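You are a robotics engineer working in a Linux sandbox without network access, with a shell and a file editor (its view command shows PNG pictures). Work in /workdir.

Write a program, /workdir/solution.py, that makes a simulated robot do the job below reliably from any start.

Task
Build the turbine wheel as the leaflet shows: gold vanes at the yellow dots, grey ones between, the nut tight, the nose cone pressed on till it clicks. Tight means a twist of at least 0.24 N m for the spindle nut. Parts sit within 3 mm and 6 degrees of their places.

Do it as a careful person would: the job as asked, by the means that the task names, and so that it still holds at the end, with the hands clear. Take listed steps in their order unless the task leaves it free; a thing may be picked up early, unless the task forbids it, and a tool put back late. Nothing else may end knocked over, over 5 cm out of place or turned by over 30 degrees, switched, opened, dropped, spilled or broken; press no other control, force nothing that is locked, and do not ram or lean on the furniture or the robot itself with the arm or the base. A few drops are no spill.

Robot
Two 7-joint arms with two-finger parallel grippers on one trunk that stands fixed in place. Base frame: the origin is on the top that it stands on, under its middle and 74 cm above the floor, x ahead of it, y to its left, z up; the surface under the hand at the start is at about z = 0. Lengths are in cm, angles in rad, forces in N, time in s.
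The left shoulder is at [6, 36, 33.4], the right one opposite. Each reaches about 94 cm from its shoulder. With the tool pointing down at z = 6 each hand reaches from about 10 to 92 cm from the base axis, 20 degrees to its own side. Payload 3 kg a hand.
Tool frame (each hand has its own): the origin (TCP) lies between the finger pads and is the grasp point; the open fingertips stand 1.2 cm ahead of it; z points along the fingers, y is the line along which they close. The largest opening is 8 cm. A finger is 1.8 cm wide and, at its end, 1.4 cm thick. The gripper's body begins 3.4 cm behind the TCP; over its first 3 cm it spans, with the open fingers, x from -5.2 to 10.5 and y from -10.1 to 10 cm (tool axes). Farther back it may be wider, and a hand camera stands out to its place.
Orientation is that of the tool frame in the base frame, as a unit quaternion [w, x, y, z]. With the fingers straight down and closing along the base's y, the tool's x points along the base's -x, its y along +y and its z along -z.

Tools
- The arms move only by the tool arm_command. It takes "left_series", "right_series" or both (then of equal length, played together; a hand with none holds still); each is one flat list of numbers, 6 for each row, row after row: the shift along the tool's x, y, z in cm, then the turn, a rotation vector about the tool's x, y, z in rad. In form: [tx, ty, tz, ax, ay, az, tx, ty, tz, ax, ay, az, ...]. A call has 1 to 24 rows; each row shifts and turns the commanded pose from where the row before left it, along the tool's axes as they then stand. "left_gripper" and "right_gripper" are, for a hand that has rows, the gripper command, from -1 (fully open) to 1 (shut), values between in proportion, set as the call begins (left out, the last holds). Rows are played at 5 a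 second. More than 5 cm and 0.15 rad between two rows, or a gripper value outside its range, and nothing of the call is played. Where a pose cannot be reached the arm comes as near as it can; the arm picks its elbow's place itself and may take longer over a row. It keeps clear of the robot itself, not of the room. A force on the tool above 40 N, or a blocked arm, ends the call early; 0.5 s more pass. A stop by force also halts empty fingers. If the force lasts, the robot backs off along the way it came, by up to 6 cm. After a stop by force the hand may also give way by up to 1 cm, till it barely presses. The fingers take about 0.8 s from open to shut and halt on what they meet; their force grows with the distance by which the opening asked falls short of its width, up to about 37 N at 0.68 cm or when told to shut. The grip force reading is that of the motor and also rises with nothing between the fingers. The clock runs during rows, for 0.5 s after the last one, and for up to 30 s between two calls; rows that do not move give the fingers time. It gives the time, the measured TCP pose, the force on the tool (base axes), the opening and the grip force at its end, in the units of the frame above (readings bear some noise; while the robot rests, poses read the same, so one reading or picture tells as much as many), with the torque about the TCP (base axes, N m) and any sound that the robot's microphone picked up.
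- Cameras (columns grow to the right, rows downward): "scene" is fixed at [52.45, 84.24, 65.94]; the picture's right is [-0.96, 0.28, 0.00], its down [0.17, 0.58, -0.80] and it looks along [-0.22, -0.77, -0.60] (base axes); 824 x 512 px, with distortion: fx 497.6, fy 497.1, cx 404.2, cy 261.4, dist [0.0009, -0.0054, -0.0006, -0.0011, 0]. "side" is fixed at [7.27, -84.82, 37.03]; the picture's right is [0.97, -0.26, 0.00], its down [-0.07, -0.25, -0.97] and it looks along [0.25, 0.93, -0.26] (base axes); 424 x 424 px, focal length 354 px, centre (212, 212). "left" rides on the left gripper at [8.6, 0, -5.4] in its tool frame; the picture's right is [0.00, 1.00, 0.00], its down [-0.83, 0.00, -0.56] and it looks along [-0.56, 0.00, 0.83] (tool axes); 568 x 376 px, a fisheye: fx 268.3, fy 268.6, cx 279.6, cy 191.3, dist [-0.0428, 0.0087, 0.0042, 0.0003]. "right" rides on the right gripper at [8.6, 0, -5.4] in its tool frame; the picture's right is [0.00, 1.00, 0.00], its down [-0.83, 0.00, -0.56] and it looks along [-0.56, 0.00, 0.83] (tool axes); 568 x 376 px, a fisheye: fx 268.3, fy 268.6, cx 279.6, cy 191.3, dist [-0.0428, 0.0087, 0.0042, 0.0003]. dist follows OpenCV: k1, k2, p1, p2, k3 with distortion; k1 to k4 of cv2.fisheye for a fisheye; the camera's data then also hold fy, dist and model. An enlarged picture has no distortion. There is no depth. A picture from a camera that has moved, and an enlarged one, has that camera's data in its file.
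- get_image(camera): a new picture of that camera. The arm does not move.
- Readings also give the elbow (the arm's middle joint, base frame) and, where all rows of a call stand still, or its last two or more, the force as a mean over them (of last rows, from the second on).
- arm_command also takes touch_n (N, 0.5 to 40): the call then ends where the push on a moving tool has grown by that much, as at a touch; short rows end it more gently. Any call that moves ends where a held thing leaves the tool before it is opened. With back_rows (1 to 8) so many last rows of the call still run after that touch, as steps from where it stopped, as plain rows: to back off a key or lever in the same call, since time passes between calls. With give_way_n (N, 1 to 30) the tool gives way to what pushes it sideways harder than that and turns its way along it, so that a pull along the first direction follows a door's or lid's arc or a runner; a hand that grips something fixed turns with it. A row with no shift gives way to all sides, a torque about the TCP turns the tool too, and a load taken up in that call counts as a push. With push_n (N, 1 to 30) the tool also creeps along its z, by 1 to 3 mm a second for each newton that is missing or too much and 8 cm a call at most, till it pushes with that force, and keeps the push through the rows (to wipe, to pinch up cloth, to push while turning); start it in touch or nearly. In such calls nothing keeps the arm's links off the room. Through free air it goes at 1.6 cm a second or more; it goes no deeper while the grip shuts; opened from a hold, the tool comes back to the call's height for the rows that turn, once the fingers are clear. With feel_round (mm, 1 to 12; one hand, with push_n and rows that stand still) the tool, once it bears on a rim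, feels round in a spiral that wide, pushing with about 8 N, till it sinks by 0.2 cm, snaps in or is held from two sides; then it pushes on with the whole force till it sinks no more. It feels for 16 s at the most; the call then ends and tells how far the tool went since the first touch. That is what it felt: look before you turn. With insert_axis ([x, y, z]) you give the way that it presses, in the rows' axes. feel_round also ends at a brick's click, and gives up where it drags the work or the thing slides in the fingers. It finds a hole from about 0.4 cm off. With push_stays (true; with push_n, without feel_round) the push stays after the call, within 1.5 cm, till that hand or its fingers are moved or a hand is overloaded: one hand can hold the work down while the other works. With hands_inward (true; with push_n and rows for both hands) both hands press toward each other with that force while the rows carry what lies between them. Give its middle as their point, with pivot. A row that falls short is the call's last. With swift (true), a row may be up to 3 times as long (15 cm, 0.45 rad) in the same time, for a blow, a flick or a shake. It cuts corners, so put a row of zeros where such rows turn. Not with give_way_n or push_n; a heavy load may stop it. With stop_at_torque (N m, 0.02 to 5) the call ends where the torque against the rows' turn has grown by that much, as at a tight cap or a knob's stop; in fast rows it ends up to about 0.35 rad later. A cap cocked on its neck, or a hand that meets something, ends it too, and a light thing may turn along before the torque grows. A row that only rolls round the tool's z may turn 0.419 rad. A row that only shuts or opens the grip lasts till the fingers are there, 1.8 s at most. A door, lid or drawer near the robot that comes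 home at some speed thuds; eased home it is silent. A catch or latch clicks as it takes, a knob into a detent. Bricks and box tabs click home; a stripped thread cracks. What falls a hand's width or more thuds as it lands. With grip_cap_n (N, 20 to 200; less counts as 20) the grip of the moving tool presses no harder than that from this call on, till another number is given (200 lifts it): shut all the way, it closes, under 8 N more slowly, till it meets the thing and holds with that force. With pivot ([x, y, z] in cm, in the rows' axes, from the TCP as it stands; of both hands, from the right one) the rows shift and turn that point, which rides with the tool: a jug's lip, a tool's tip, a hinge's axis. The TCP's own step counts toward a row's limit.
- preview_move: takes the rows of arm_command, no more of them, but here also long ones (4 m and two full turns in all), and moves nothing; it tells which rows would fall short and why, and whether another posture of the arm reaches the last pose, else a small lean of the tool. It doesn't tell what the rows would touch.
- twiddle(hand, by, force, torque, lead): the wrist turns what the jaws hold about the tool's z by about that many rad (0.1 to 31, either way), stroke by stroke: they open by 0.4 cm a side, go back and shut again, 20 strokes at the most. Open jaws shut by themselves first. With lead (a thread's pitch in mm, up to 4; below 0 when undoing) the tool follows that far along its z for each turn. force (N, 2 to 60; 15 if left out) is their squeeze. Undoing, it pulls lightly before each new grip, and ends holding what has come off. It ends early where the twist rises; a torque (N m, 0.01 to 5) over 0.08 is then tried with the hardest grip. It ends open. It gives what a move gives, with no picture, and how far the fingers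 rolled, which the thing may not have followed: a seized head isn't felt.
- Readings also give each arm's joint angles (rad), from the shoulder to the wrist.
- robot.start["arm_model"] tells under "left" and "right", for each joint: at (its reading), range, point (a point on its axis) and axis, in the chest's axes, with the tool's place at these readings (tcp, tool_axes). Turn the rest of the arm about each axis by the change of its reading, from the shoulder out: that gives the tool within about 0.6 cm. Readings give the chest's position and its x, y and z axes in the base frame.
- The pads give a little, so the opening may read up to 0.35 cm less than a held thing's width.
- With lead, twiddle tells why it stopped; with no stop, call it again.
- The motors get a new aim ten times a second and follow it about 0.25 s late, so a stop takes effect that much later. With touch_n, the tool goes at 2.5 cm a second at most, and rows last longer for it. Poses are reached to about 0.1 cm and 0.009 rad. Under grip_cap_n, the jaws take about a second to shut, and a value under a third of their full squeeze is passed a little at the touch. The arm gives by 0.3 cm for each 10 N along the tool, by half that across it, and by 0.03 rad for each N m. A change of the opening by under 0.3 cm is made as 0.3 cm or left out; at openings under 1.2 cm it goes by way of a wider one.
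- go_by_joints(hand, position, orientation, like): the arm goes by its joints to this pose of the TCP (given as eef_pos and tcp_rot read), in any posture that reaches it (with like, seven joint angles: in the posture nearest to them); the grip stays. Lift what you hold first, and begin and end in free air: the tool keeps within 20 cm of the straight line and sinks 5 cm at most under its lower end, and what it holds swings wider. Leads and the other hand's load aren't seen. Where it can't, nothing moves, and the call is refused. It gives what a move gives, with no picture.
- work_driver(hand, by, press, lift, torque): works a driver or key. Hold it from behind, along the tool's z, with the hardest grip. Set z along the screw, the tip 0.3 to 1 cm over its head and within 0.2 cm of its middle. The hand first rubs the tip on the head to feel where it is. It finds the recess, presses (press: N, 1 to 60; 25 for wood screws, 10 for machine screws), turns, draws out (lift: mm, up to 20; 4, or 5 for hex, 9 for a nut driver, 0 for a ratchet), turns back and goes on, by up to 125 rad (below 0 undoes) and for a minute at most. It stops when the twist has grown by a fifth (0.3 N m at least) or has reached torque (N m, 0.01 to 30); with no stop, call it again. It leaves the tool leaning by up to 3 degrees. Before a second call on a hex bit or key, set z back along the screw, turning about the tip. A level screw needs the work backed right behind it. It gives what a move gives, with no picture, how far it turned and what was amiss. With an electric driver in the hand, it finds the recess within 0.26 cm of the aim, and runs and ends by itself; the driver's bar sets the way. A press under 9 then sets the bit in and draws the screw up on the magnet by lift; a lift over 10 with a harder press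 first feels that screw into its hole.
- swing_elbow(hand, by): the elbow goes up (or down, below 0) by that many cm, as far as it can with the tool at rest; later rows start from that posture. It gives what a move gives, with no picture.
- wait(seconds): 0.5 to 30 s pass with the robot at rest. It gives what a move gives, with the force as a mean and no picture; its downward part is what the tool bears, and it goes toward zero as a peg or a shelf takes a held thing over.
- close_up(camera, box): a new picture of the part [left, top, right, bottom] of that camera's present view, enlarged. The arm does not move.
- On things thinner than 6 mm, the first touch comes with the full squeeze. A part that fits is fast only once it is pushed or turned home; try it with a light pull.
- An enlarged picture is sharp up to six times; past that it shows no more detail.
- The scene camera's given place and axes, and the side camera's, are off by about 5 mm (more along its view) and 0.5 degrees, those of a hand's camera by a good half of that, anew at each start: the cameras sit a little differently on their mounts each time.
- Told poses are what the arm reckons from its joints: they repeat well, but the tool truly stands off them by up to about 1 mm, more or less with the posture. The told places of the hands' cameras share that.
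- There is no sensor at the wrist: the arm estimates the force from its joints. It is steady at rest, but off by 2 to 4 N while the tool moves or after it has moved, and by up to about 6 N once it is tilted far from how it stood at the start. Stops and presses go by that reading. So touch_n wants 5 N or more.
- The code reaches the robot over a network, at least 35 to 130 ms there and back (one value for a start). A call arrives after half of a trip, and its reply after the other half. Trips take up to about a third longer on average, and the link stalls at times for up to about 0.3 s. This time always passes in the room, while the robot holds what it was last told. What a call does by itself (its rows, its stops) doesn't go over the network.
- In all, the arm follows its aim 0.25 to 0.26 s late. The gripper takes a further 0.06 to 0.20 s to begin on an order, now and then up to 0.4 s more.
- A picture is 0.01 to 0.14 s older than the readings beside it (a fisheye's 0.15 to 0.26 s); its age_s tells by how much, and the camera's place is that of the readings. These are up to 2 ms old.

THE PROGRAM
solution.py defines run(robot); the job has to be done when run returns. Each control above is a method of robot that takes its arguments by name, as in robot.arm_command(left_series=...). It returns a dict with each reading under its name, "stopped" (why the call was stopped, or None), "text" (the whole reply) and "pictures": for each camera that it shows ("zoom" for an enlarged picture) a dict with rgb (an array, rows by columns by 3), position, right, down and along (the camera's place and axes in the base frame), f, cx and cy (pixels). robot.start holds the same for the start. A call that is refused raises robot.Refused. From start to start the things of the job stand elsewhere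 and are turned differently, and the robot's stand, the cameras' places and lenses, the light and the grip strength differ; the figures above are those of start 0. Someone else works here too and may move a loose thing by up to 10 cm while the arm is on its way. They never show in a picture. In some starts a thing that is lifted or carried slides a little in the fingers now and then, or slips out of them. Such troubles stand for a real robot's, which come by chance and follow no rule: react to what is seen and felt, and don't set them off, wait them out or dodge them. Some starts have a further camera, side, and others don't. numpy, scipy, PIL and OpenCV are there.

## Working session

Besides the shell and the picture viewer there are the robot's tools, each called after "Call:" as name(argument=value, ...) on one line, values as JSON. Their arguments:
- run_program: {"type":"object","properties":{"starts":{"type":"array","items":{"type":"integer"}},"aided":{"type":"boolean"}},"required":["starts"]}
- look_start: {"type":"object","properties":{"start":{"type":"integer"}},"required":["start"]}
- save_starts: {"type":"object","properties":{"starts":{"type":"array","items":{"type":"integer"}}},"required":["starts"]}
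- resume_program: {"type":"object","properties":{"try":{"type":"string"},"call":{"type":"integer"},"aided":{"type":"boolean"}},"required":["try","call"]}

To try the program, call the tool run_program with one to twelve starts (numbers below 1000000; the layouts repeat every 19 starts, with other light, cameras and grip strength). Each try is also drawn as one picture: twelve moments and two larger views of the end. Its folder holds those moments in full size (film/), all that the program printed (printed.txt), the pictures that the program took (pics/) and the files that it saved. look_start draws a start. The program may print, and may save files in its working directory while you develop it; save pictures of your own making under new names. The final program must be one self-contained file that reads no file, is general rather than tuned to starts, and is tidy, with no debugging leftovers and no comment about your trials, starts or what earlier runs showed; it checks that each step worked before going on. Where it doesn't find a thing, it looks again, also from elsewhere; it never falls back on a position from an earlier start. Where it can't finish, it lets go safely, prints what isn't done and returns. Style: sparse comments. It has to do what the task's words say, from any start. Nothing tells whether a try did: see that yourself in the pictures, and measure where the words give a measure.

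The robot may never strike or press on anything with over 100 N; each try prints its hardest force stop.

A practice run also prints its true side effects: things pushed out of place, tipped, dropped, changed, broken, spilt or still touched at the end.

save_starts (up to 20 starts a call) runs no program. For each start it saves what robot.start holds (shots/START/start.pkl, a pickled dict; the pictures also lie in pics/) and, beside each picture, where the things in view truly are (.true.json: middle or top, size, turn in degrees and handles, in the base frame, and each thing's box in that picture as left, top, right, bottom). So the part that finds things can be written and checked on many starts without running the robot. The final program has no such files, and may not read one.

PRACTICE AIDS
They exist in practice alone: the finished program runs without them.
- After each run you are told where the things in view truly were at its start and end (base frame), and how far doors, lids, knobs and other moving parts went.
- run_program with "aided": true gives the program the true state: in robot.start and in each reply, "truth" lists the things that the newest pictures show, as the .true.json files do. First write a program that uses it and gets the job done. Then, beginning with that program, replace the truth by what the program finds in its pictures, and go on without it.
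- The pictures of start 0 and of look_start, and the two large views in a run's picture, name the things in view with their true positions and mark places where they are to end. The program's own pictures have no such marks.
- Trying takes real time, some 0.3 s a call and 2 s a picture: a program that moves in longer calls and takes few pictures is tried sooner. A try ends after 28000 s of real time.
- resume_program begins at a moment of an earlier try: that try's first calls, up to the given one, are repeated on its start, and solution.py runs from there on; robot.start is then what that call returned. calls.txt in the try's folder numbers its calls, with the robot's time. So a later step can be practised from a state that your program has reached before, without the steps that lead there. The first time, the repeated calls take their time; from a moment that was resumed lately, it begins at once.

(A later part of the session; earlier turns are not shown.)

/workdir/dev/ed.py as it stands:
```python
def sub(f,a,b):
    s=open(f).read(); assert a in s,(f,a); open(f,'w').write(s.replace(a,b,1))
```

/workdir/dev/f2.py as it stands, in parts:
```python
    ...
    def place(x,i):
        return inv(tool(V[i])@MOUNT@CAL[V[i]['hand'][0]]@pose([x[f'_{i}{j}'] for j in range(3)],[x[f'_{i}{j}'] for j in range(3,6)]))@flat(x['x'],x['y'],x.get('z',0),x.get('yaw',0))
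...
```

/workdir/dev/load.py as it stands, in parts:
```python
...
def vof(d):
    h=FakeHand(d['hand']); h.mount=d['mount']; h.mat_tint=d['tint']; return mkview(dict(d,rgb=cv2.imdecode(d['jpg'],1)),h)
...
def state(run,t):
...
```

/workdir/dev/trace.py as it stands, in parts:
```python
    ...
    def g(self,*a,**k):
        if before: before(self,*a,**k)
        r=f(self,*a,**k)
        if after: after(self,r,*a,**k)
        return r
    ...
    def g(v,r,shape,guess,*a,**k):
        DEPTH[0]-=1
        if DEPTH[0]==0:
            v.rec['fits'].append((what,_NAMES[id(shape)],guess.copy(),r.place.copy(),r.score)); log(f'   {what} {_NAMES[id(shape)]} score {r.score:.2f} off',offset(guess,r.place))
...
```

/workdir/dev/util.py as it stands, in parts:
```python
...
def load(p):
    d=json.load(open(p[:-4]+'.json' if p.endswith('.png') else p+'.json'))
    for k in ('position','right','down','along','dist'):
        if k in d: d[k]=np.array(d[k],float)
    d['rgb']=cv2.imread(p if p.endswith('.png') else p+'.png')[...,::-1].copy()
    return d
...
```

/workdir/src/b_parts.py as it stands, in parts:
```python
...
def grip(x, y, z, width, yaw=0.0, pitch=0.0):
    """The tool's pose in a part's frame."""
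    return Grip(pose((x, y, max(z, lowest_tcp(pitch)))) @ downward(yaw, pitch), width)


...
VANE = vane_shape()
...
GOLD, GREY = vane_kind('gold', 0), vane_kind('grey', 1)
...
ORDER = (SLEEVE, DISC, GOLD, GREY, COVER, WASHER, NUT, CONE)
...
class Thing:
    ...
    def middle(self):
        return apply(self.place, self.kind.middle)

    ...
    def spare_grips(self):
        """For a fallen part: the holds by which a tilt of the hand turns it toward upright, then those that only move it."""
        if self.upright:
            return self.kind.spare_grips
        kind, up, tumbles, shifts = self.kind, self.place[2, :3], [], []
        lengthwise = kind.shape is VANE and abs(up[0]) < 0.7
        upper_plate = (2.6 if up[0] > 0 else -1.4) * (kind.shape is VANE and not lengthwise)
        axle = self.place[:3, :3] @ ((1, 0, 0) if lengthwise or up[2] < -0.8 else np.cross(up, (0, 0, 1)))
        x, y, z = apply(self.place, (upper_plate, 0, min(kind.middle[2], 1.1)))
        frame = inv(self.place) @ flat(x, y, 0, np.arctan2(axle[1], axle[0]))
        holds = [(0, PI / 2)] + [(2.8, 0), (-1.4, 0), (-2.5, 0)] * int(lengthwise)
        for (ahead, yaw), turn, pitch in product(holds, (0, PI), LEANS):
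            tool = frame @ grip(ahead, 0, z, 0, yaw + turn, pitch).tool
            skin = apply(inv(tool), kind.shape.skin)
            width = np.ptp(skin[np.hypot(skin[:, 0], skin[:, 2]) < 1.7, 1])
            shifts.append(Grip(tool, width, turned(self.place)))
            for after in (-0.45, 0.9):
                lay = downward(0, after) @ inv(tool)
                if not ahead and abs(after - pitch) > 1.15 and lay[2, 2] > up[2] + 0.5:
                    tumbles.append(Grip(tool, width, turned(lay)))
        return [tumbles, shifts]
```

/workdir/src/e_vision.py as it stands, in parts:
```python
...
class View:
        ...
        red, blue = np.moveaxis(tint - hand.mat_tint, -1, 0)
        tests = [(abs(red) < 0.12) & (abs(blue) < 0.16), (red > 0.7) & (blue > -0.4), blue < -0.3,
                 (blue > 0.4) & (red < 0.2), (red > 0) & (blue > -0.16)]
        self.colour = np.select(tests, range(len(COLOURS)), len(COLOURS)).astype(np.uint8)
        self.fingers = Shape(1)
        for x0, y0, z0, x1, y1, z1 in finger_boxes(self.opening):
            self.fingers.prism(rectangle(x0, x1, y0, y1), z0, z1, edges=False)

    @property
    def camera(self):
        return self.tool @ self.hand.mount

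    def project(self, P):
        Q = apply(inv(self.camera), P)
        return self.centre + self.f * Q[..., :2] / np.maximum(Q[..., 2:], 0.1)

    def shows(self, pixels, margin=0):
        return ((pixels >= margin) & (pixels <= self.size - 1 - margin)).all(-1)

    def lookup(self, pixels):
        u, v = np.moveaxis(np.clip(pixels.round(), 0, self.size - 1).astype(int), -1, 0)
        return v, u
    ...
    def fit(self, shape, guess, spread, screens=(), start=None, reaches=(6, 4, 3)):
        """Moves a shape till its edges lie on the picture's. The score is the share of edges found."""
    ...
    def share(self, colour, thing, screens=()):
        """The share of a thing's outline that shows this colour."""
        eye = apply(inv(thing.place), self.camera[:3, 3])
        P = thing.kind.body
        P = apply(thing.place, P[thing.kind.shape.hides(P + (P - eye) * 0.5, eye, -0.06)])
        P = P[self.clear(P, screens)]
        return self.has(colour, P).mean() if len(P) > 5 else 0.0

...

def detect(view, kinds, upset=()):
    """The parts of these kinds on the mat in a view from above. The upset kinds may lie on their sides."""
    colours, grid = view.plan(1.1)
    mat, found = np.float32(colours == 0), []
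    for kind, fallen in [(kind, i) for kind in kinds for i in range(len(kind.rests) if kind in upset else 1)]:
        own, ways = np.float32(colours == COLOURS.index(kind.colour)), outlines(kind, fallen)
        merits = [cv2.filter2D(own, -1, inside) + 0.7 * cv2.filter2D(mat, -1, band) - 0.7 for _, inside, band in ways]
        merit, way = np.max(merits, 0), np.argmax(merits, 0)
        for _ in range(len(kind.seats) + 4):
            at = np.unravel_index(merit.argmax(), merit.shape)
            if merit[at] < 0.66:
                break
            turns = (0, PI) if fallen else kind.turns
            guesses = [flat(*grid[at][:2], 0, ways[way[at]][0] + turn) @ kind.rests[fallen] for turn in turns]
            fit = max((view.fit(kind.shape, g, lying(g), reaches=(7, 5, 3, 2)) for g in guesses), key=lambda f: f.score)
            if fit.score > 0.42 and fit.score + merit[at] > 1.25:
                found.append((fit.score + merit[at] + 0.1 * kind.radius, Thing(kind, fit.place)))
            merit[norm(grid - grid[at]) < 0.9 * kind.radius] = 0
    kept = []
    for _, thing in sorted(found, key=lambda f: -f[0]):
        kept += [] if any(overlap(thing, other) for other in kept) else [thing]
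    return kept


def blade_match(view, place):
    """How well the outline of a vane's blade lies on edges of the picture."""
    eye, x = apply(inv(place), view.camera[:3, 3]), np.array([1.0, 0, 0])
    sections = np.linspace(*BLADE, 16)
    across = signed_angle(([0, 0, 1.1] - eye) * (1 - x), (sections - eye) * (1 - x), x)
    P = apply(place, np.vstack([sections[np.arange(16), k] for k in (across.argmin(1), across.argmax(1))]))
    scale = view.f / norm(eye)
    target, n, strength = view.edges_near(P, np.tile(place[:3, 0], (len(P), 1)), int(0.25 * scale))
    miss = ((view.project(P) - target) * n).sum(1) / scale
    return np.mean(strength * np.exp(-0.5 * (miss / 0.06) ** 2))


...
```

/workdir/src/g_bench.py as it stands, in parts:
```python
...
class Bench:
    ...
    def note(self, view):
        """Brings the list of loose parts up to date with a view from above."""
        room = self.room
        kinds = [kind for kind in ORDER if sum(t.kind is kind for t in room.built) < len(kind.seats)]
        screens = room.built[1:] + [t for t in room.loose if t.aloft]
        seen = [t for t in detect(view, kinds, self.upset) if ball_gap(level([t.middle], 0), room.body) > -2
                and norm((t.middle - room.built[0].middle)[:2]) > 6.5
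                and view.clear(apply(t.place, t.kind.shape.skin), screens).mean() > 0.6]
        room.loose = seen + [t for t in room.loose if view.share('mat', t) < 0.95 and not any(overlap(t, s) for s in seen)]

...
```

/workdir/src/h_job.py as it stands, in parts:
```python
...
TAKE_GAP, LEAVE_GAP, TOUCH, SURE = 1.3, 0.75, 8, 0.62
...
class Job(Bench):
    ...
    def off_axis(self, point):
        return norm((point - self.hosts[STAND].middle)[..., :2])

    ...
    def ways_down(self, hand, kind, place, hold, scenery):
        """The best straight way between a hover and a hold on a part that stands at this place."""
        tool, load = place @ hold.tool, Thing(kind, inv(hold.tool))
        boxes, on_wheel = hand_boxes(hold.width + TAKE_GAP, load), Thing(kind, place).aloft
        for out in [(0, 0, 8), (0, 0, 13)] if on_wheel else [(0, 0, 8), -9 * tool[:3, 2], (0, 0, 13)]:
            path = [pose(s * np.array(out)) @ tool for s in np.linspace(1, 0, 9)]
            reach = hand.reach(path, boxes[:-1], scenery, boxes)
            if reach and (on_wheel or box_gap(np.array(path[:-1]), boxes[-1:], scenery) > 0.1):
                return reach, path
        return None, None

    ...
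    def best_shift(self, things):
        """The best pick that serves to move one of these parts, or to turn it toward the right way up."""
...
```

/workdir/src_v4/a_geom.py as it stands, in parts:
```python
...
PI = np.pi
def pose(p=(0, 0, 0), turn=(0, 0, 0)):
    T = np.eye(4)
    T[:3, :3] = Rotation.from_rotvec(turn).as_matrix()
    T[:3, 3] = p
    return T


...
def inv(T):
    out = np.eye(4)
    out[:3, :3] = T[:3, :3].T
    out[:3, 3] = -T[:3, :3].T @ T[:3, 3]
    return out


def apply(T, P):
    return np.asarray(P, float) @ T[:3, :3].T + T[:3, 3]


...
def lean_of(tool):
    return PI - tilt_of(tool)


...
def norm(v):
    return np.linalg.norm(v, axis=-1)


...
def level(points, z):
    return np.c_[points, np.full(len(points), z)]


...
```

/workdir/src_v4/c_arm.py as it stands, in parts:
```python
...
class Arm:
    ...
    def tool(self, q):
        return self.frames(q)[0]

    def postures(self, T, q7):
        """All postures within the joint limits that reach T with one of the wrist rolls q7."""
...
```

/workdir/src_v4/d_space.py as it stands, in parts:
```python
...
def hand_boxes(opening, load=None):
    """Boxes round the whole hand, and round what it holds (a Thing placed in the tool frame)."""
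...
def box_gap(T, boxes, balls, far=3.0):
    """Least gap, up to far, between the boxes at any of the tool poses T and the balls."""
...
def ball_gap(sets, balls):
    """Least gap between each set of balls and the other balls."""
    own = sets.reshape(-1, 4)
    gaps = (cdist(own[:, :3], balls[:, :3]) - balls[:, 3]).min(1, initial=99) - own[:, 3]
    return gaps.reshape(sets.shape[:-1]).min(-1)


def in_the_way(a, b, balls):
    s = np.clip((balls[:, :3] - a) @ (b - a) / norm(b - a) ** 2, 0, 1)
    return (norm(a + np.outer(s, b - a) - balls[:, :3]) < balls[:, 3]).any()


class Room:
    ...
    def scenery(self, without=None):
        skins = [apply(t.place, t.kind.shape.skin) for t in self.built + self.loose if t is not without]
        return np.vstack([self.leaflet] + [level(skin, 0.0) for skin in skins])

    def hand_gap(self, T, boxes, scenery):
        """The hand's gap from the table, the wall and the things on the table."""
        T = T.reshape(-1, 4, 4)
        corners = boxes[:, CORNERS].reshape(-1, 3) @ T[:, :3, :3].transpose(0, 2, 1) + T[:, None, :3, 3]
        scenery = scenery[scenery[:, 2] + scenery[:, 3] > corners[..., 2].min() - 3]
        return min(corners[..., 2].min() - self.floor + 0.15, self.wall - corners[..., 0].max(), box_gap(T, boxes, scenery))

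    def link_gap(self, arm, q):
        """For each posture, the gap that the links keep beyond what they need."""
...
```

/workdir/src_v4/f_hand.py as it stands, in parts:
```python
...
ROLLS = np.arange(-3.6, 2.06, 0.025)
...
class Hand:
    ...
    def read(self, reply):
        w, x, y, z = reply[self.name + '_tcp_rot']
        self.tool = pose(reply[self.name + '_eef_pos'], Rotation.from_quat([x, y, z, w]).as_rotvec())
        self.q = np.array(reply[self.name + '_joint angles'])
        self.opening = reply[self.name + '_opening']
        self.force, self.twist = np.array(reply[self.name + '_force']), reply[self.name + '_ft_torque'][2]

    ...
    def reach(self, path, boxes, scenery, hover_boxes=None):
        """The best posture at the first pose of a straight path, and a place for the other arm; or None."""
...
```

View /tmp/m.png

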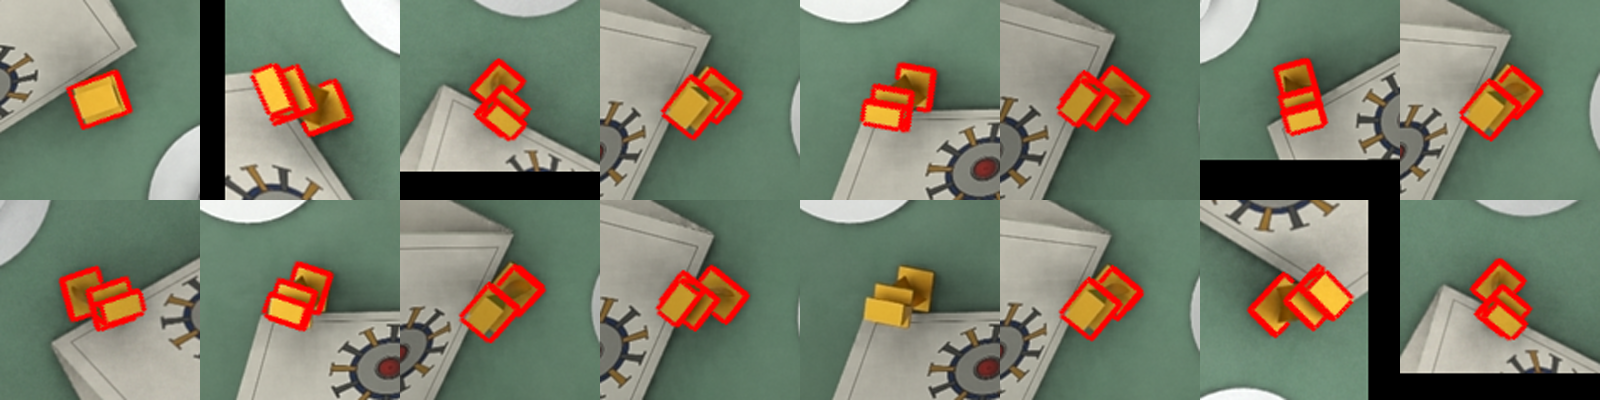

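```bash
cd /workdir && python3 - <<'E'
import sys,re; sys.path.insert(0,'dev')
from ed import sub
f='src/e_vision.py'
sub(f,"turns = (0, PI) if fallen else kind.turns","turns = np.arange(4) * PI / 2 if fallen else kind.turns")
E
cat > /tmp/t1.py <<'E'
exec(open('/workdir/dev/load.py').read())
cv2.setNumThreads(1)
if sys.argv[1]=='a':
  for run,kind,p,i0 in (('039_start57',GOLD,(56.9,-16.8,2.7),42),('039_start54',GREY,(40.6,-17.8,2.7),67),('038_start41',GOLD,None,30)):
    D=pickle.load(open(f'/workdir/runs/{run}/views.pkl','rb')); n=0
    for i,d in enumerate(D):
        if i<i0 or d['f']>500: continue
        v=vof(d); q=np.array(p) if p else apply(d['built'][0][1],(0,0,2))
        if not v.shows(v.project(q),30): continue
        r=detect(v,[kind],{kind}); n+=1
        print(run[-2:],i,[(t.middle.round(1).tolist(),round(t.place[2,0]),round(np.degrees(np.arctan2(t.place[1,1],t.place[0,1])))%180) for t in r if norm(t.middle-q)<(5 if p else 11) and not t.upright],end='; ')
        if n==14: break
    print()
else:
  bad=0;n=0
  for run in sorted(glob.glob('/workdir/runs/039_*')):
    D=pickle.load(open(run+'/views.pkl','rb'))
    for i in (0,1,2):
        v=vof(D[i]); r=detect(v,ORDER,set(ORDER)); n+=len(r)
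        for t in r:
            if not t.upright: print(run[-2:],i,t.kind.name,t.middle.round(1),t.place[2,:3].round(1),v.project(t.middle).round(),v.size)
  print(n)
E
(python3 /tmp/t1.py a > /tmp/a.txt &  python3 /tmp/t1.py b > /tmp/b.txt; wait); cat /tmp/a.txt /tmp/b.txt
```

```text
57 42 [([57.0, -16.8, 2.7], -1, 169)]; 57 48 [([56.9, -16.9, 2.7], -1, 169)]; 57 50 [([56.9, -16.8, 2.8], -1, 169)]; 57 60 [([57.0, -16.9, 2.7], -1, 169)]; 57 72 [([56.8, -16.8, 2.8], -1, 169)]; 57 74 [([57.0, -16.9, 2.7], -1, 170)]; 57 82 [([56.8, -16.8, 2.7], -1, 166)]; 57 84 [([57.0, -16.9, 2.7], -1, 168)]; 57 97 [([56.9, -16.7, 2.7], -1, 169)]; 57 105 [([56.7, -17.0, 2.7], -1, 160)]; 57 107 [([57.0, -16.9, 2.7], -1, 168)]; 57 120 [([57.0, -16.9, 2.7], -1, 169)]; 57 128 []; 57 130 [([56.9, -16.9, 2.8], -1, 168)]; 
54 67 [([40.5, -18.0, 2.7], -1, 168)]; 54 81 []; 54 83 []; 54 93 []; 54 99 []; 54 102 [([41.5, -17.6, 2.7], 1, 5)]; 54 103 []; 54 105 []; 54 113 [([41.3, -18.1, 2.8], 1, 83)]; 54 115 [([40.5, -18.0, 2.8], -1, 167)]; 54 125 [([41.4, -17.8, 2.7], 1, 4)]; 54 126 []; 54 128 []; 54 136 []; 
41 31 [([44.8, 2.9, 2.8], -1, 28)]; 41 32 [([44.8, 2.9, 2.7], 1, 28)]; 41 41 []; 41 48 []; 41 57 []; 41 58 [([45.0, 3.3, 2.7], 1, 43)]; 41 61 []; 41 66 []; 41 67 []; 41 76 []; 41 77 []; 41 86 [([39.8, 8.6, 2.8], 1, 92)]; 41 87 [([45.3, 4.3, 2.8], -1, 33)]; 41 96 []; 
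49 0 grey vane [52.4  4.8  2.7] [ 1.  -0.  -0.1] [273. 450.] [568 568]
49 0 gold vane [25.7 13.4  2.7] [ 1. -0.  0.] [505. 245.] [568 568]
49 1 washer [38.7 33.9  2.2] [-1.  0. -0.] [303. 274.] [568 568]
49 1 gold vane [27.1 16.1  2.7] [ 1.  0. -0.] [ 67. 261.] [568 568]
49 1 gold vane [26.  12.9  2.7] [ 1.  0. -0.] [ 31. 268.] [568 568]
49 1 gold vane [43.7  7.9  2.7] [ 1. -0.  0.] [ 98. 458.] [568 568]
51 0 gold vane [32.6 29.8  2.7] [-1.  0. -0.] [544.  40.] [568 568]
51 0 gold vane [16.1 -4.1  2.7] [ 1. -0. -0.] [86. 79.] [568 568]
51 1 grey vane [52.7 22.   2.8] [ 1.  -0.   0.1] [155. 388.] [568 568]
51 2 gold vane [40.4 -6.3  2.8] [1. 0. 0.] [181. 544.] [568 568]
51 2 washer [ 45.6 -16.3   2.2] [-1.  0. -0.] [182. 436.] [568 568]
51 2 gold vane [38.3 -8.4  2.7] [1. 0. 0.] [209. 537.] [568 568]
53 0 gold vane [26.9  5.5  2.8] [-1.  0.  0.] [423. 211.] [568 568]
53 1 gold vane [18.  18.6  2.7] [ 1. -0. -0.] [ 28. 147.] [568 568]
53 1 gold vane [33.5 48.1  2.8] [-1. -0.  0.] [418. 133.] [568 568]
54 0 gold vane [ 50.3 -18.5   2.7] [ 1. -0. -0.] [164. 497.] [568 568]
54 0 washer [ 33.4 -25.1   2.2] [-1.  0.  0.] [ 12. 384.] [568 568]
54 0 gold vane [42.8 19.4  2.7] [ 1. -0. -0.] [475. 227.] [568 568]
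54 0 washer [59.7  7.   2.2] [-1.  -0.  -0.1] [430. 452.] [568 568]
54 1 gold vane [43.3 22.1  2.7] [ 1.  0. -0.] [200. 300.] [568 568]
54 1 gold vane [48.4  6.4  2.7] [1. 0. 0.] [ 18. 259.] [568 568]
55 0 nut [ 40.  -27.8   1.8] [-1. -0. -0.] [ 36. 453.] [568 568]
55 0 gold vane [37.2 24.1  2.7] [-1.  0. -0.] [502. 134.] [568 568]
55 0 nut [ 49.  -28.2   1.8] [-1.  0. -0.] [ 85. 527.] [568 568]
55 1 nut [59.7 19.   1.7] [-1.  -0.  -0.1] [100. 431.] [568 568]
55 2 gold vane [ 20.  -15.4   2.7] [1. 0. 0.] [397. 563.] [568 568]
56 1 gold vane [49.6 18.   2.7] [ 1. -0. -0.] [130. 336.] [568 568]
56 1 grey vane [59.4 20.3  2.6] [ 1.   0.  -0.1] [108. 437.] [568 568]
56 2 gold vane [ 31.5 -23.7   2.7] [-1.  -0.  -0.1] [343. 441.] [568 568]
56 2 gold vane [48.4 -9.9  2.8] [1. 0. 0.] [126. 475.] [568 568]
57 0 gold vane [ 31.1 -23.5   2.7] [1. 0. 0.] [ 11. 358.] [568 568]
57 1 grey vane [58.1 21.1  2.6] [ 1.   0.  -0.1] [124. 429.] [568 568]
57 2 grey vane [ 14.  -19.3   2.8] [-1. -0.  0.] [465. 558.] [568 568]
57 2 gold vane [48.3 -4.2  2.7] [ 1.  0. -0.] [105. 521.] [568 568]
58 2 gold vane [ 38.  -14.4   2.7] [-1.   0.  -0.1] [241. 489.] [568 568]
58 2 gold vane [ 32.6 -11.2   2.7] [ 1. -0. -0.] [272. 540.] [568 568]
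58 2 gold vane [ 31.3 -14.    2.8] [1. 0. 0.] [296. 524.] [568 568]
58 2 grey vane [ 58.4 -22.6   2.8] [1.  0.  0.1] [ 88. 310.] [568 568]
59 0 gold vane [ 31.6 -21.8   2.7] [ 1. -0.  0.] [ 25. 349.] [568 568]
59 0 gold vane [20.6 10.8  2.7] [ 1. -0. -0.] [267.  26.] [568 568]
59 1 gold vane [46.5 11.1  2.7] [ 1. -0.  0.] [ 76. 268.] [568 568]
59 1 gold vane [47.2 14.2  2.7] [-1.   0.1 -0. ] [104. 293.] [568 568]
59 2 gold vane [ 27.5 -30.5   2.7] [ 1. -0. -0.] [416. 404.] [568 568]
59 2 gold vane [ 28.7 -12.6   2.7] [ 1.  0. -0.] [310. 547.] [568 568]
59 2 gold vane [ 32.8 -24.8   2.8] [1.  0.  0.1] [338. 428.] [568 568]
59 2 gold vane [ 29.5 -15.9   2.8] [-1.   0.   0.1] [320. 518.] [568 568]
59 2 washer [ 60.4 -24.2   2.2] [-1.   0.  -0.1] [ 79. 285.] [568 568]
60 0 gold vane [31.6 23.9  2.7] [ 1. -0. -0.] [558. 362.] [568 568]
60 0 gold vane [38.1 25.5  2.7] [ 1. -0. -0.] [531. 427.] [568 568]
60 0 gold vane [ 31.2 -12.8   2.7] [-1.  -0.  -0.1] [217. 142.] [568 568]
60 2 gold vane [ 37.3 -15.4   2.7] [-1.  -0.  -0.1] [402. 199.] [568 568]
60 2 grey vane [ 60.1 -21.1   2.6] [ 1.  -0.  -0.1] [455. 448.] [568 568]
61 0 gold vane [36.3 -7.2  2.7] [1. 0. 0.] [245. 232.] [568 568]
61 0 gold vane [29.1 17.6  2.8] [ 1. -0.  0.] [519. 305.] [568 568]
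61 0 gold vane [38.8 27.8  2.7] [ 1. -0. -0.] [544. 447.] [568 568]
61 0 gold vane [24.4  0.6  2.8] [-1.  0.  0.] [391. 153.] [568 568]
61 1 washer [61.3 27.   2.2] [-1. -0. -0.] [353. 512.] [568 568]
61 1 gold vane [39.6 24.3  2.7] [ 1.   0.  -0.1] [218. 337.] [568 568]
64 0 washer [48.5 11.7  2.2] [-1.  -0.   0.1] [424. 327.] [568 568]
64 0 gold vane [ 38.9 -15.6   2.7] [ 1. -0. -0.] [124. 385.] [568 568]
64 1 washer [23.9 12.7  2.2] [-1.  -0.  -0.1] [211.  28.] [568 568]
64 2 grey vane [ 45.  -26.2   2.8] [ 1. -0.  0.] [237. 349.] [568 568]
64 2 gold vane [ 40.7 -17.6   2.7] [ 1.   0.1 -0. ] [233. 449.] [568 568]
329
```

```bash
cd /workdir && cat > /tmp/t2.py <<'E'
exec(open('/workdir/dev/load.py').read())
cv2.setNumThreads(1)
import inspect
src=open('/workdir/src/e_vision.py').read(); src=src[src.index('def detect('):src.index('def blade_match')]
src=src.replace("found.append((fit.score + merit[at] + 0.1 * kind.radius, Thing(kind, fit.place)))","t=Thing(kind, fit.place); t.info=(fit.score,merit[at],view.share(kind.colour,t),fallen); found.append((fit.score + merit[at] + 0.1 * kind.radius, t))")
exec(src)
out=[]
if sys.argv[1]=='a':
  for run,kind,p,i0 in (('039_start57',GOLD,(56.9,-16.8,2.7),42),('039_start54',GREY,(40.6,-17.8,2.7),67),('038_start41',GOLD,(44.8,2.9,2.7),30)):
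    D=pickle.load(open(f'/workdir/runs/{run}/views.pkl','rb')); n=0
    for i,d in enumerate(D):
        if i<i0 or d['f']>500: continue
        v=vof(d); q=np.array(p)
        if not v.shows(v.project(q),30): continue
        r=detect(v,[kind],{kind}); n+=1
        out+=[(run[-2:],i,norm(t.middle-q)<0.35 and t.place[2,0]<0,*t.info) for t in r if norm(t.middle-q)<3 and not t.upright]
        if n==12: break
  for o in out: print(o[:3],np.round(o[3:],2))
else:
  for run in sorted(glob.glob('/workdir/runs/039_*')):
    D=pickle.load(open(run+'/views.pkl','rb'))
    for i in (0,1,2):
        v=vof(D[i]); r=detect(v,ORDER,set(ORDER))
        out+=[(t.kind.shape is VANE,*t.info) for t in r]
  O=np.array(out,float)
  for vane in (1,0):
    for f in range(4):
        m=(O[:,0]==vane)&(O[:,4]==f)
        if m.any(): print(vane,f,m.sum(),'score',np.percentile(O[m,1],[0,10,50,90,100]).round(2),'merit',np.percentile(O[m,2],[0,10,50,90,100]).round(2),'share',np.percentile(O[m,3],[0,10,50,90,100]).round(2))
E
(python3 /tmp/t2.py a > /tmp/a.txt &  python3 /tmp/t2.py b > /tmp/b.txt; wait); cat /tmp/a.txt /tmp/b.txt
```

```text
('57', 42, np.True_) [0.87 0.82 1.   2.  ]
('57', 48, np.True_) [0.77 0.72 0.99 2.  ]
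('57', 50, np.True_) [0.84 0.73 1.   2.  ]
('57', 60, np.True_) [0.85 0.73 1.   2.  ]
('57', 72, np.True_) [0.8  0.72 0.99 2.  ]
('57', 74, np.True_) [0.85 0.73 1.   2.  ]
('57', 82, np.True_) [0.85 0.79 1.   2.  ]
('57', 84, np.True_) [0.86 0.7  1.   2.  ]
('57', 97, np.True_) [0.86 0.74 1.   2.  ]
('57', 105, np.True_) [0.66 0.72 1.   2.  ]
('57', 107, np.True_) [0.87 0.7  1.   2.  ]
('57', 120, np.True_) [0.85 0.74 1.   2.  ]
('54', 67, np.True_) [0.83 0.88 0.99 2.  ]
('54', 102, np.False_) [0.53 0.77 0.96 3.  ]
('54', 113, np.False_) [0.58 0.78 0.92 3.  ]
('54', 115, np.True_) [0.67 0.69 0.75 2.  ]
('54', 125, np.False_) [0.56 0.78 0.98 3.  ]
('41', 31, np.True_) [0.9  0.82 1.   2.  ]
('41', 32, np.False_) [0.9  0.8  0.99 3.  ]
('41', 58, np.False_) [0.67 0.8  1.   3.  ]
('41', 59, np.False_) [0.62 0.68 0.99 3.  ]
('41', 68, np.True_) [0.67 0.7  0.99 2.  ]
('41', 87, np.False_) [0.54 0.74 0.95 2.  ]
1 0 185 score [0.46 0.63 0.75 0.88 0.93] merit [0.66 0.82 0.95 0.98 1.  ] share [0.48 0.65 0.82 0.98 1.  ]
1 2 12 score [0.44 0.45 0.52 0.57 0.62] merit [0.71 0.72 0.77 0.84 0.94] share [0.61 0.64 0.69 0.78 0.82]
1 3 40 score [0.44 0.46 0.55 0.7  0.81] merit [0.68 0.7  0.78 0.82 0.83] share [0.49 0.53 0.68 0.98 1.  ]
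0 0 81 score [0.65 0.72 0.82 0.91 0.95] merit [0.7  0.85 0.96 1.   1.  ] share [0.77 0.91 0.97 1.   1.  ]
0 1 11 score [0.43 0.53 0.73 0.79 0.89] merit [0.67 0.68 0.7  0.9  0.92] share [0.5  0.95 1.   1.   1.  ]
```

```bash
cd /workdir && python3 - <<'E'
import sys,re; sys.path.insert(0,'dev')
from ed import sub
f='src/e_vision.py'
sub(f,"""            if fit.score > 0.42 and fit.score + merit[at] > 1.25:
                found.append((fit.score + merit[at] + 0.1 * kind.radius, Thing(kind, fit.place)))
""","""            thing = Thing(kind, fit.place)
            doubtful = thing.on_end and fit.score + view.share(kind.colour, thing) < 1.62
            if fit.score > 0.42 and fit.score + merit[at] > 1.25 and not doubtful:
                found.append((fit.score + merit[at] + 0.1 * kind.radius, thing))
""")
sub(f,"The upset kinds may lie on their sides.","The upset kinds may have toppled.")
f='src/b_parts.py'
sub(f,"""    @property
    def aloft(self):""","""    @property
    def on_end(self):
        return self.kind.shape is VANE and abs(self.place[2, 0]) > 0.7

    @property
    def aloft(self):""")
sub(f,"""        lengthwise = kind.shape is VANE and abs(up[0]) < 0.7
        upper_plate = (2.6 if up[0] > 0 else -1.4) * (kind.shape is VANE and not lengthwise)
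""","""        lengthwise, upper_plate = kind.shape is VANE and not self.on_end, (2.6 if up[0] > 0 else -1.4) * self.on_end
""")
f='src/g_bench.py'
sub(f,"""                and norm((t.middle - room.built[0].middle)[:2]) > 6.5
""","""                and norm((t.middle - room.built[0].middle)[:2]) > 6.5
                and not in_the_way(view.camera[:3, 3], t.middle, room.leaflet)
""")
E
cat > /tmp/t3.py <<'E'
exec(open('/workdir/dev/load.py').read())
cv2.setNumThreads(1)
runs=sorted(glob.glob('/workdir/runs/039_*'))[int(sys.argv[1])::2]; n=0
for run in runs:
    D=pickle.load(open(run+'/views.pkl','rb')); j=state(run.split('/')[-1],0)
    for i in (0,1,2):
        v=vof(D[i]); r=detect(v,ORDER,set(ORDER)); n+=len(r)
        for t in r:
            hid=in_the_way(v.camera[:3,3],t.middle,j.room.leaflet)
            if t.upright==hid: print(run[-2:],i,t.kind.name,t.middle.round(1),t.place[2,:3].round(1),v.project(t.middle).round(),'HIDDEN'*int(hid))
    if run.endswith('57'): print('standing vane hidden:',[in_the_way(vof(D[i]).camera[:3,3],np.array([56.9,-16.8,2.7]),j.room.leaflet) for i in (42,48,50,60,72,74,82)])
print(n)
E
(python3 /tmp/t3.py 0 > /tmp/a.txt &  python3 /tmp/t3.py 1 > /tmp/b.txt; wait); cat /tmp/a.txt /tmp/b.txt
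```

```text
49 0 grey vane [52.4  4.8  2.7] [ 1.  -0.  -0.1] [273. 450.] 
49 1 washer [38.7 33.9  2.2] [-1.  0. -0.] [303. 274.] 
55 0 nut [ 40.  -27.8   1.8] [-1. -0. -0.] [ 36. 453.] 
55 0 nut [ 49.  -28.2   1.8] [-1.  0. -0.] [ 85. 527.] 
55 2 gold vane [ 20.  -15.4   2.7] [1. 0. 0.] [397. 563.] 
standing vane hidden: [np.False_, np.False_, np.False_, np.False_, np.False_, np.False_, np.False_]
136
51 2 washer [ 45.6 -16.3   2.2] [-1.  0. -0.] [182. 436.] 
54 0 washer [ 33.4 -25.1   2.2] [-1.  0.  0.] [ 12. 384.] 
64 0 washer [48.5 11.7  2.2] [-1.  -0.   0.1] [424. 327.] 
64 1 washer [23.9 12.7  2.2] [-1.  -0.  -0.1] [211.  28.] 
147
```

```bash
cd /workdir && ls dev; cat dev/mk.sh; cat dev/res*.py 2>/dev/null | head -40; grep -n "## state" runs/039_start57/trace.txt | head -14 | tr '\n' ' '; grep -n " 475\.\| 474\." runs/039_start57/calls.txt | cut -c1-120; python3 - <<'E'
exec(open('/workdir/dev/load.py').read())
j=state('039_start57',475)
D=pickle.load(open('/workdir/runs/039_start57/views.pkl','rb')); v=vof(D[42]); v.hand=j.hands[0]
j.note(v); t=[t for t in j.room.loose if t.on_end][0]; print(t.middle,[len(g) for g in t.spare_grips()],[round(g.width,2) for g in t.spare_grips()[0]])
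p=j.best_shift([t]); print(p and (p.reach.cost,p.reach.hand.name,lean_of(p.path[-1]),p.path[-1][:3,3],p.grip.lay.round(2)))
j=state('039_start54',745)
D=pickle.load(open('/workdir/runs/039_start54/views.pkl','rb')); v=vof(D[67]); v.hand=[h for h in j.hands if h.name==D[67]['hand']][0]
j.note(v); t=[t for t in j.room.loose if t.on_end][0]; print(t.middle,[len(g) for g in t.spare_grips()])
p=j.best_shift([t]); print(p and (p.reach.cost,p.reach.hand.name,lean_of(p.path[-1]),p.path[-1][:3,3],p.grip.lay.round(2)))
E
```

```text
a.png
base0.py
drop.py
ed.py
exp_base.py
f1.py
f2.py
f3.py
f4.py
f5.py
fitdev.py
hops.py
hops2.py
hops3.py
hops4.py
lay.py
layouts.pkl
layouts.png
load.py
m0.png
m1.png
m2.png
mk.sh
mont.py
nut.png
plansim.py
rep.py
resume.py
t1.py
t_survey.py
told.png
tool.png
trace.py
util.py
#!/bin/bash
cd /workdir; cat src/*.py "$@" > solution.py; python3 -c "import ast;ast.parse(open('solution.py').read())"
# resume.py run time [extra.py] -> writes solution.py that goes on from that saved state; prints the call number
import sys,pickle,base64,subprocess
run,t=sys.argv[1],float(sys.argv[2])
S=pickle.load(open(f'/workdir/runs/{run}/states.pkl','rb')); k=min(S,key=lambda x:abs(x-t))
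calls=[l.split() for l in open(f'/workdir/runs/{run}/calls.txt') if l.split()[0].isdigit()]
n=[c for c in calls if float(c[1])<=k+0.11 and c[3] not in('preview_move','close_up')][-1]
open('/tmp/res.py','w').write(f'''
import base64
_STATE=base64.b64decode({base64.b64encode(S[k])!r})
_J=Job
def Job(robot):
    global Job
    Job=_J
    job=_undump(_STATE,robot)
    for h in job.hands: h.read(robot.start); h.settled=False
    job.prepare=lambda: job.__dict__.pop('prepare')
    return job
''')
subprocess.run(['/workdir/dev/mk.sh','dev/trace.py','/tmp/res.py']+sys.argv[3:]); print(k,n)
81:## state 80.3 101:## state 99.2 131:## state 139.6 142:## state 149.8 174:## state 192.8 203:## state 227.6 237:## state 261.9 271:## state 290.5 310:## state 327.2 346:## state 357.0 388:## state 401.1 424:## state 432.1 437:## state 443.9 466:## state 475.0 334:334 475.0 s wait
335:335 475.0 s close_up
[ 57.017 -16.784   2.724] [4, 14] [np.float64(2.29), np.float64(2.29), np.float64(2.29), np.float64(2.29)]
None
[ 40.544 -18.002   2.724] [4, 14]
None
```

```bash
cd /workdir && python3 - <<'E'
import sys,re; sys.path.insert(0,'dev')
from ed import sub
f='src/b_parts.py'
sub(f,"(2.6 if up[0] > 0 else -1.4) * self.on_end","(3.0 if up[0] > 0 else -2.0) * self.on_end")
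sub(f,"holds = [(0, PI / 2)] + [(2.8, 0), (-1.4, 0), (-2.5, 0)] * int(lengthwise)","holds = [(0, PI / 2)] + ([(2.8, 0), (-1.4, 0), (-2.5, 0)] if lengthwise else [(0, 0)] if self.on_end else [])")
E
cat > /tmp/t4.py <<'E'
exec(open('/workdir/dev/load.py').read())
for run,tt,i in (('039_start57',475,42),('039_start54',745,67),('038_start41',300,31)):
    j=state(run,tt)
    D=pickle.load(open(f'/workdir/runs/{run}/views.pkl','rb')); v=vof(D[i]); v.hand=[h for h in j.hands if h.name==D[i]['hand']][0]
    j.note(v); t=[t for t in j.room.loose if t.on_end][0]; print(run,t.middle,j.off_axis(t.middle),[len(g) for g in t.spare_grips()])
    p=j.best_shift([t]); print('  ',p and (p.reach.cost,p.reach.hand.name,lean_of(p.path[-1]),p.path[-1][:3,3],p.grip.width))
    sc=j.room.scenery(without=t)
    print('   gaps',np.array([j.room.hand_gap(t.place@g.tool,hand_boxes(g.width+TAKE_GAP),sc) for g in t.spare_grips()[1]]).round(1))
E
python3 /tmp/t4.py
```

```text
039_start57 [ 57.017 -16.784   2.724] 25.76773365631423 [4, 28]
   None
   gaps [-2.6 -3.  -2.4 -3.6 -2.3 -3.8 -3.9 -2.6 -2.4 -3.  -2.2 -3.5 -1.9 -1.3  0.2 -1.2  0.6 -2.7  0.5 -4.4 -4.4 -2.6 -1.1 -2.1  0.5 -2.3  0.6  0.7]
039_start54 [ 40.544 -18.002   2.724] 8.578360504187554 [4, 28]
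   None
   gaps [-0.8 -0.7 -0.9 -1.2 -0.8 -2.4 -3.  -0.8 -0.9 -1.4 -0.8 -1.3 -0.8 -0.7 -0.4 -0.2 -1.4 -0.7 -2.6 -0.7 -0.9 -0.4 -1.4 -0.2 -2.9 -0.5 -2.8 -3. ]
038_start41 [44.81   2.866  2.751] 7.902377850698644 [4, 28]
   (np.float64(0.4355696997259517), 'right', np.float64(0.5000000000000036), array([44.801,  2.862,  4.751]), np.float64(2.1402939893013837))
   gaps [-2.7 -2.1 -0.8 -0.8 -0.8 -1.1 -1.8 -2.7 -0.8 -2.1 -0.8 -1.1 -1.  -1.5 -0.9 -0.7 -1.3  1.  -1.3  1.3  1.2  0.4 -0.8  1.3 -1.3  1.5 -1.9 -3. ]
```

```bash
cd /workdir && cat > /tmp/t5.py <<'E'
exec(open('/workdir/dev/load.py').read())
run,tt,i='039_start57',475,42
j=state(run,tt)
D=pickle.load(open(f'/workdir/runs/{run}/views.pkl','rb')); v=vof(D[i]); v.hand=[h for h in j.hands if h.name==D[i]['hand']][0]
j.note(v); t=[t for t in j.room.loose if t.on_end][0]
sc=j.room.scenery(without=t); print(j.room.wall,j.room.leaflet[[0,21],:3])
for g in t.spare_grips()[1]:
    T=t.place@g.tool; boxes=hand_boxes(g.width+TAKE_GAP,Thing(t.kind,inv(g.tool)))
    if j.room.hand_gap(T,boxes[:-1],sc)>0.25:
        print('z',T[:3,2].round(2),'x',T[:3,0].round(2))
        for out in [(0,0,8),-9*T[:3,2]]:
            path=np.array([pose(s*np.array(out))@T for s in np.linspace(1,0,9)])
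            print('    path %.1f hover %.1f load %.1f'%(j.room.hand_gap(path,boxes[:-1],sc),j.room.hand_gap(path[0],boxes,sc),box_gap(path[:-1],boxes[-1:],sc)),[(len(q:=h.arm.postures(T,ROLLS)),len(q) and j.room.link_gap(h.arm,q).max().round(1)) for h in j.hands])
E
python3 /tmp/t5.py
```

```text
76.0 [[ 58.8 -20.    0. ]
 [ 58.8  22.    0. ]]
z [ 0.29 -0.06 -0.96] x [-0.94  0.18 -0.3 ]
    path 0.6 hover 2.3 load -1.1 [(87, np.float64(6.3)), (232, np.float64(6.3))]
    path 0.6 hover 3.0 load -0.8 [(87, np.float64(6.3)), (232, np.float64(6.3))]
z [ 0.47 -0.09 -0.88] x [-0.86  0.17 -0.48]
    path 0.5 hover 1.9 load -1.4 [(114, np.float64(5.9)), (452, np.float64(6.7))]
    path 0.5 hover 3.0 load -1.2 [(114, np.float64(5.9)), (452, np.float64(6.7))]
z [ 0.51 -0.1  -0.85] x [ 0.84 -0.16  0.52]
    path 0.5 hover 1.9 load -1.3 [(124, np.float64(5.6)), (465, np.float64(6.2))]
    path 0.5 hover 3.0 load -1.1 [(124, np.float64(5.6)), (465, np.float64(6.2))]
z [ 0.67 -0.13 -0.73] x [ 0.72 -0.14  0.68]
    path 0.6 hover 2.1 load -1.1 [(180, np.float64(4.1)), (389, np.float64(4.1))]
    path 0.6 hover 3.0 load -0.7 [(180, np.float64(4.1)), (389, np.float64(4.1))]
z [ 0.77 -0.15 -0.62] x [ 0.61 -0.12  0.78]
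    path 0.7 hover 2.5 load -1.0 [(317, np.float64(2.6)), (313, np.float64(2.6))]
    path 0.7 hover 3.0 load -0.5 [(317, np.float64(2.6)), (313, np.float64(2.6))]
```

```bash
cd /workdir && python3 - <<'E'
import sys,re; sys.path.insert(0,'dev')
from ed import sub
f='src/h_job.py'
sub(f,"""        tool, load = place @ hold.tool, Thing(kind, inv(hold.tool))
        boxes, on_wheel = hand_boxes(hold.width + TAKE_GAP, load), Thing(kind, place).aloft
        for out in [(0, 0, 8), (0, 0, 13)] if on_wheel else [(0, 0, 8), -9 * tool[:3, 2], (0, 0, 13)]:
            path = [pose(s * np.array(out)) @ tool for s in np.linspace(1, 0, 9)]
            reach = hand.reach(path, boxes[:-1], scenery, boxes)
            if reach and (on_wheel or box_gap(np.array(path[:-1]), boxes[-1:], scenery) > 0.1):
                return reach, path
""","""        tool, thing = place @ hold.tool, Thing(kind, place)
        boxes = hand_boxes(hold.width + TAKE_GAP, Thing(kind, inv(hold.tool)))
        for out in [(0, 0, 8), (0, 0, 13)] if thing.aloft else [(0, 0, 8), -9 * tool[:3, 2], (0, 0, 13)]:
            shifts = np.linspace(out, np.zeros(3), 9)
            path = [pose(shift) @ tool for shift in shifts]
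            reach = hand.reach(path, boxes[:-1], scenery, boxes)
            if reach and comes_free(thing, shifts, scenery):
                return reach, path
""")
f='src/d_space.py'
sub(f,"""def in_the_way(""",'''def comes_free(thing, shifts, balls):
    """Whether a thing clears the balls at all these shifts, or at least gets no nearer to them than it is now."""
    skin = level(apply(thing.place, thing.kind.shape.skin), 0)
    balls = balls[norm(balls[:, :3] - thing.middle - shifts.mean(0)) < thing.kind.radius + 9]
    return ball_gap(skin + level(shifts, 0)[:, None], balls).min() > min(ball_gap(skin, balls), 0.7) - 0.2


def in_the_way(''')
E
python3 /tmp/t4.py | grep -v gaps; sed -n 1,60p dev/plansim.py | head -70; grep -n "def build" -A8 src/h_job.py
```

```text
039_start57 [ 57.017 -16.784   2.724] 25.76773365631423 [4, 28]
   (np.float64(0.5346887808528428), 'left', np.float64(0.3000000000000007), array([ 57.02 , -16.739,   4.724]), np.float64(2.17255828875624))
039_start54 [ 40.544 -18.002   2.724] 8.578360504187554 [4, 28]
   None
038_start41 [44.81   2.866  2.751] 7.902377850698644 [4, 28]
   (np.float64(0.4355696997259517), 'right', np.float64(0.5000000000000036), array([44.801,  2.862,  4.751]), np.float64(2.1402939893013837))
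exec(open('/workdir/dev/load.py').read())
import io,zlib
class Rob:
    class Refused(Exception): pass
    def __init__(s,n): s.start=pickle.load(open(f'/workdir/shots/{n}/start.pkl','rb'))
NAMES={'brass sleeve':SLEEVE,'turbine disc':DISC,'gold turbine vane':GOLD,'grey turbine vane':GREY,'cover plate':COVER,'thick washer':WASHER}
def hop(h,q): h.q=q; h.tool=h.aim=h.arm.tool(q)
Hand.hop=hop
class Sim(Job):
    out=''; n=0
    def look_again(s,spot): pass
    def survey(s): pass
    def take(s,pick):
        h=pick.reach.hand; h.opening=pick.grip.width+TAKE_GAP; h.go(pick.reach)
        h.load,h.grip=Thing(pick.thing.kind,inv(pick.grip.tool)),pick.grip; h.opening=pick.grip.width; s.room.loose.remove(pick.thing)
        b=any(pick.grip is g for g in pick.thing.kind.grips)
        s.n+=not b
        if pick.reach.cost>2.8: s.out+=f' [{"take" if b else "SHIFT"} {pick.thing.kind.name} {pick.thing.middle[:2].round(0)} {h.name[0]} lean {lean_of(pick.path[-1]):.2f} c{pick.reach.cost:.1f}]'
    def set_aside(s,h):
        thing,reach,path=s.way_aside(h); h.go(reach); h.load=None; s.room.loose.append(thing)
    def fit_in(s,h):
        kind,put=h.load.kind,s.choose_put(h); h.go(put.reach); h.load=None
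        if put.reach.cost>2.8 or lean_of(h.grip.tool)>0.3: s.out+=f' [put {kind.name} {h.name[0]} lean {lean_of(h.grip.tool):.1f} c{put.reach.cost:.1f}]'
        t=s.seated(kind,put.seat); s.room.built.append(t); s.taken[kind,put.seat]=t
def setup(n,yaw):
    job=Sim(Rob(n)); st=L[n]['stand']
    job.room.built.append(Thing(STAND,flat(*st,0,yaw)))
    job.room.loose=[Thing(NAMES[t['name']],flat(*t['centre'][:2],0,np.radians(t['yaw']))) for t in L[n]['things'] if t['name'] in NAMES]
    far=max(t.middle[0] for t in job.room.loose)
    job.room.set_leaflet(flat(max(far+7,st[0]+16),st[1],0,0)); job.mat[(job.cells[...,0]>5)&(job.cells[...,0]<far+6)&(abs(job.cells[...,1])<68)]=1
    job.hosts[STAND]=job.room.built[0]; job.hosts[DISC]=job.seated(DISC,0)
    for k in ORDER:
        for i in range(sum(t.kind is k for t in job.room.loose),len(k.seats)):
            job.room.loose.append(Thing(k,flat(*job.spare_spots(k,job.room.scenery())[10])))
    return job
if __name__=='__main__':
  for n in map(int,sys.argv[1:]):
    t0=time.process_time(); yaw=np.random.default_rng(n).uniform(0,1); job=setup(n,yaw)
    try: job.build(); job.withdraw(); r='ok'
    except GiveUp as e: r='GIVEUP '+str(e)
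    print(n,L[n]['stand'],r,round(time.process_time()-t0),'s',job.n,'shifts',job.out,[(t.kind.name,t.middle[:2].round(1).tolist()) for t in job.room.loose if r!='ok' and job.free_seats(t.kind) and t.kind is next(k for k in ORDER if job.free_seats(k))],flush=True)
92:    def builders(self, kind):
93-        """The hands and grips with which a part of this kind can be brought to a free seat, the best first."""
94-        efforts = [Builder(min((put.reach.cost for put in self.puts(hand, kind, hold)), default=np.inf)
95-                           + 3 * lean_of(hold.tool), hand, hold) for hand, hold in product(self.hands, kind.grips)]
96-        return sorted((b for b in efforts if b.effort < np.inf), key=lambda b: b.effort)
97-
98-    def best_shift(self, things):
99-        """The best pick that serves to move one of these parts, or to turn it toward the right way up."""
100-        picks = []
--
437:    def build(self):
438-        self.survey()
439-        self.hosts[STAND] = self.room.built[0]
440-        self.hosts[DISC] = self.seated(DISC, 0)
441-        setbacks, fumbles = Counter(), 0
442-        for _ in range(300):
443-            if not self.unfinished():
444-                return
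445-            try:
```

```bash
cd /workdir && sed -i "s/    job.prepare=lambda: job.__dict__.pop('prepare')/    job.survey=lambda: None; job.to_check+=[np.array(p) for p in {CHECK}]/; s/^run,t=sys.argv\[1\],float(sys.argv\[2\])/import os; CHECK=os.environ.get('CHECK','[]')\nrun,t=sys.argv[1],float(sys.argv[2])/" dev/resume.py && CHECK='[(56,-17.)]' python3 dev/resume.py 039_start57 475
```

```text
475.0 ['334', '475.0', 's', 'wait']
```

Call:
resume_program(try="039_start57", call=334)

```text
start 57: the program ran to its end; ended at 477 s after 3 calls; force stops 0; side effects: none; picture: runs/040_start57/film.png
truly, at the start (base frame, cm): brass sleeve middle [45.7, 44.4, 0.8], turned -49.0 degrees; turbine disc middle [47.7, 18.6, 2.1], turned 90.0 degrees; gold turbine vane middle [23.7, 4.4, 1.1], turned 67.0 degrees; grey turbine vane middle [24.1, 18.2, 1.1], turned 117.0 degrees; gold turbine vane middle [30.2, 15.6, 1.1], turned 81.0 degrees; grey turbine vane middle [36.1, 14.3, 1.1], turned 101.0 degrees; gold turbine vane middle [35.0, 28.6, 1.1], turned 54.0 degrees; grey turbine vane middle [11.5, 15.5, 1.1], turned 126.0 degrees; gold turbine vane middle [18.1, -10.5, 1.1], turned -117.0 degrees; grey turbine vane middle [25.9, -5.8, 1.1], turned -109.0 degrees; gold turbine vane middle [47.4, -5.1, 1.1], turned -127.0 degrees; grey turbine vane middle [33.4, -13.5, 1.1], turned -56.0 degrees; gold turbine vane middle [30.4, -24.6, 1.1], turned -128.0 degrees; grey turbine vane middle [37.2, -29.1, 1.1], turned -86.0 degrees; cover plate middle [47.4, -20.4, 1.0], turned -8.0 degrees; thick washer middle [13.0, -18.9, 0.5], turned -145.0 degrees
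truly, at the end (base frame, cm): brass sleeve middle [37.5, 0.0, 4.8], turned -116.0 degrees; turbine disc middle [37.5, 0.0, 7.7], turned 151.0 degrees; gold turbine vane middle [56.9, -16.8, 2.7], turned 73.0 degrees; grey turbine vane middle [24.1, 18.2, 1.1], turned 117.0 degrees; gold turbine vane middle [30.2, 15.6, 1.1], turned 81.0 degrees; grey turbine vane middle [36.1, 14.3, 1.1], turned 101.0 degrees; gold turbine vane middle [43.5, 3.5, 6.9], turned 30.0 degrees; grey turbine vane middle [11.5, 15.5, 1.1], turned 126.0 degrees; gold turbine vane middle [37.4, 6.9, 6.9], turned 91.0 degrees; grey turbine vane middle [25.9, -5.8, 1.1], turned -109.0 degrees; gold turbine vane middle [43.5, -3.4, 6.8], turned -29.0 degrees; grey turbine vane middle [52.1, 34.0, 1.1], turned 0.0 degrees; gold turbine vane middle [31.6, -3.5, 6.8], turned -149.0 degrees; grey turbine vane middle [37.2, -29.1, 1.1], turned -86.0 degrees; cover plate middle [47.4, -20.4, 1.0], turned -8.0 degrees; thick washer middle [13.0, -18.9, 0.5], turned -145.0 degrees
Traceback (most recent call last):
  File "solution.py", line 1742, in run
    try: _run(robot)
         ~~~~^^^^^^^
  File "solution.py", line 1659, in run
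    job.build()
    ~~~~~~~~~^^
  File "solution.py", line 1623, in build
    self.next_step(fumbles)
    ~~~~~~~~~~~~~~^^^^^^^^^
  File "solution.py", line 1611, in next_step
    elif not self.make_room():
             ~~~~~~~~~~~~~~^^
  File "solution.py", line 1674, in g
    r=f(self,*a,**k)
  File "solution.py", line 1673, in g
    if before: before(self,*a,**k)
               ~~~~~~^^^^^^^^^^^^^
  File "solution.py", line 1708, in _save
    STATES[NOW[0]]=_dump(job); log('## state',NOW[0])
                   ~~~~~^^^^^
  File "solution.py", line 1700, in _dump
    b=io.BytesIO(); P(b).dump(job); return zlib.compress(b.getvalue())
                    ~~~~~~~~~^^^^^
AttributeError: Can't get local object 'Job.<locals>.<lambda>'
```

```bash
cd /workdir && sed -i "s/job.survey=lambda: None;/_J.survey=lambda s: None;/" dev/resume.py && CHECK='[(56,-17.)]' python3 dev/resume.py 039_start57 475
```

```text
475.0 ['334', '475.0', 's', 'wait']
```

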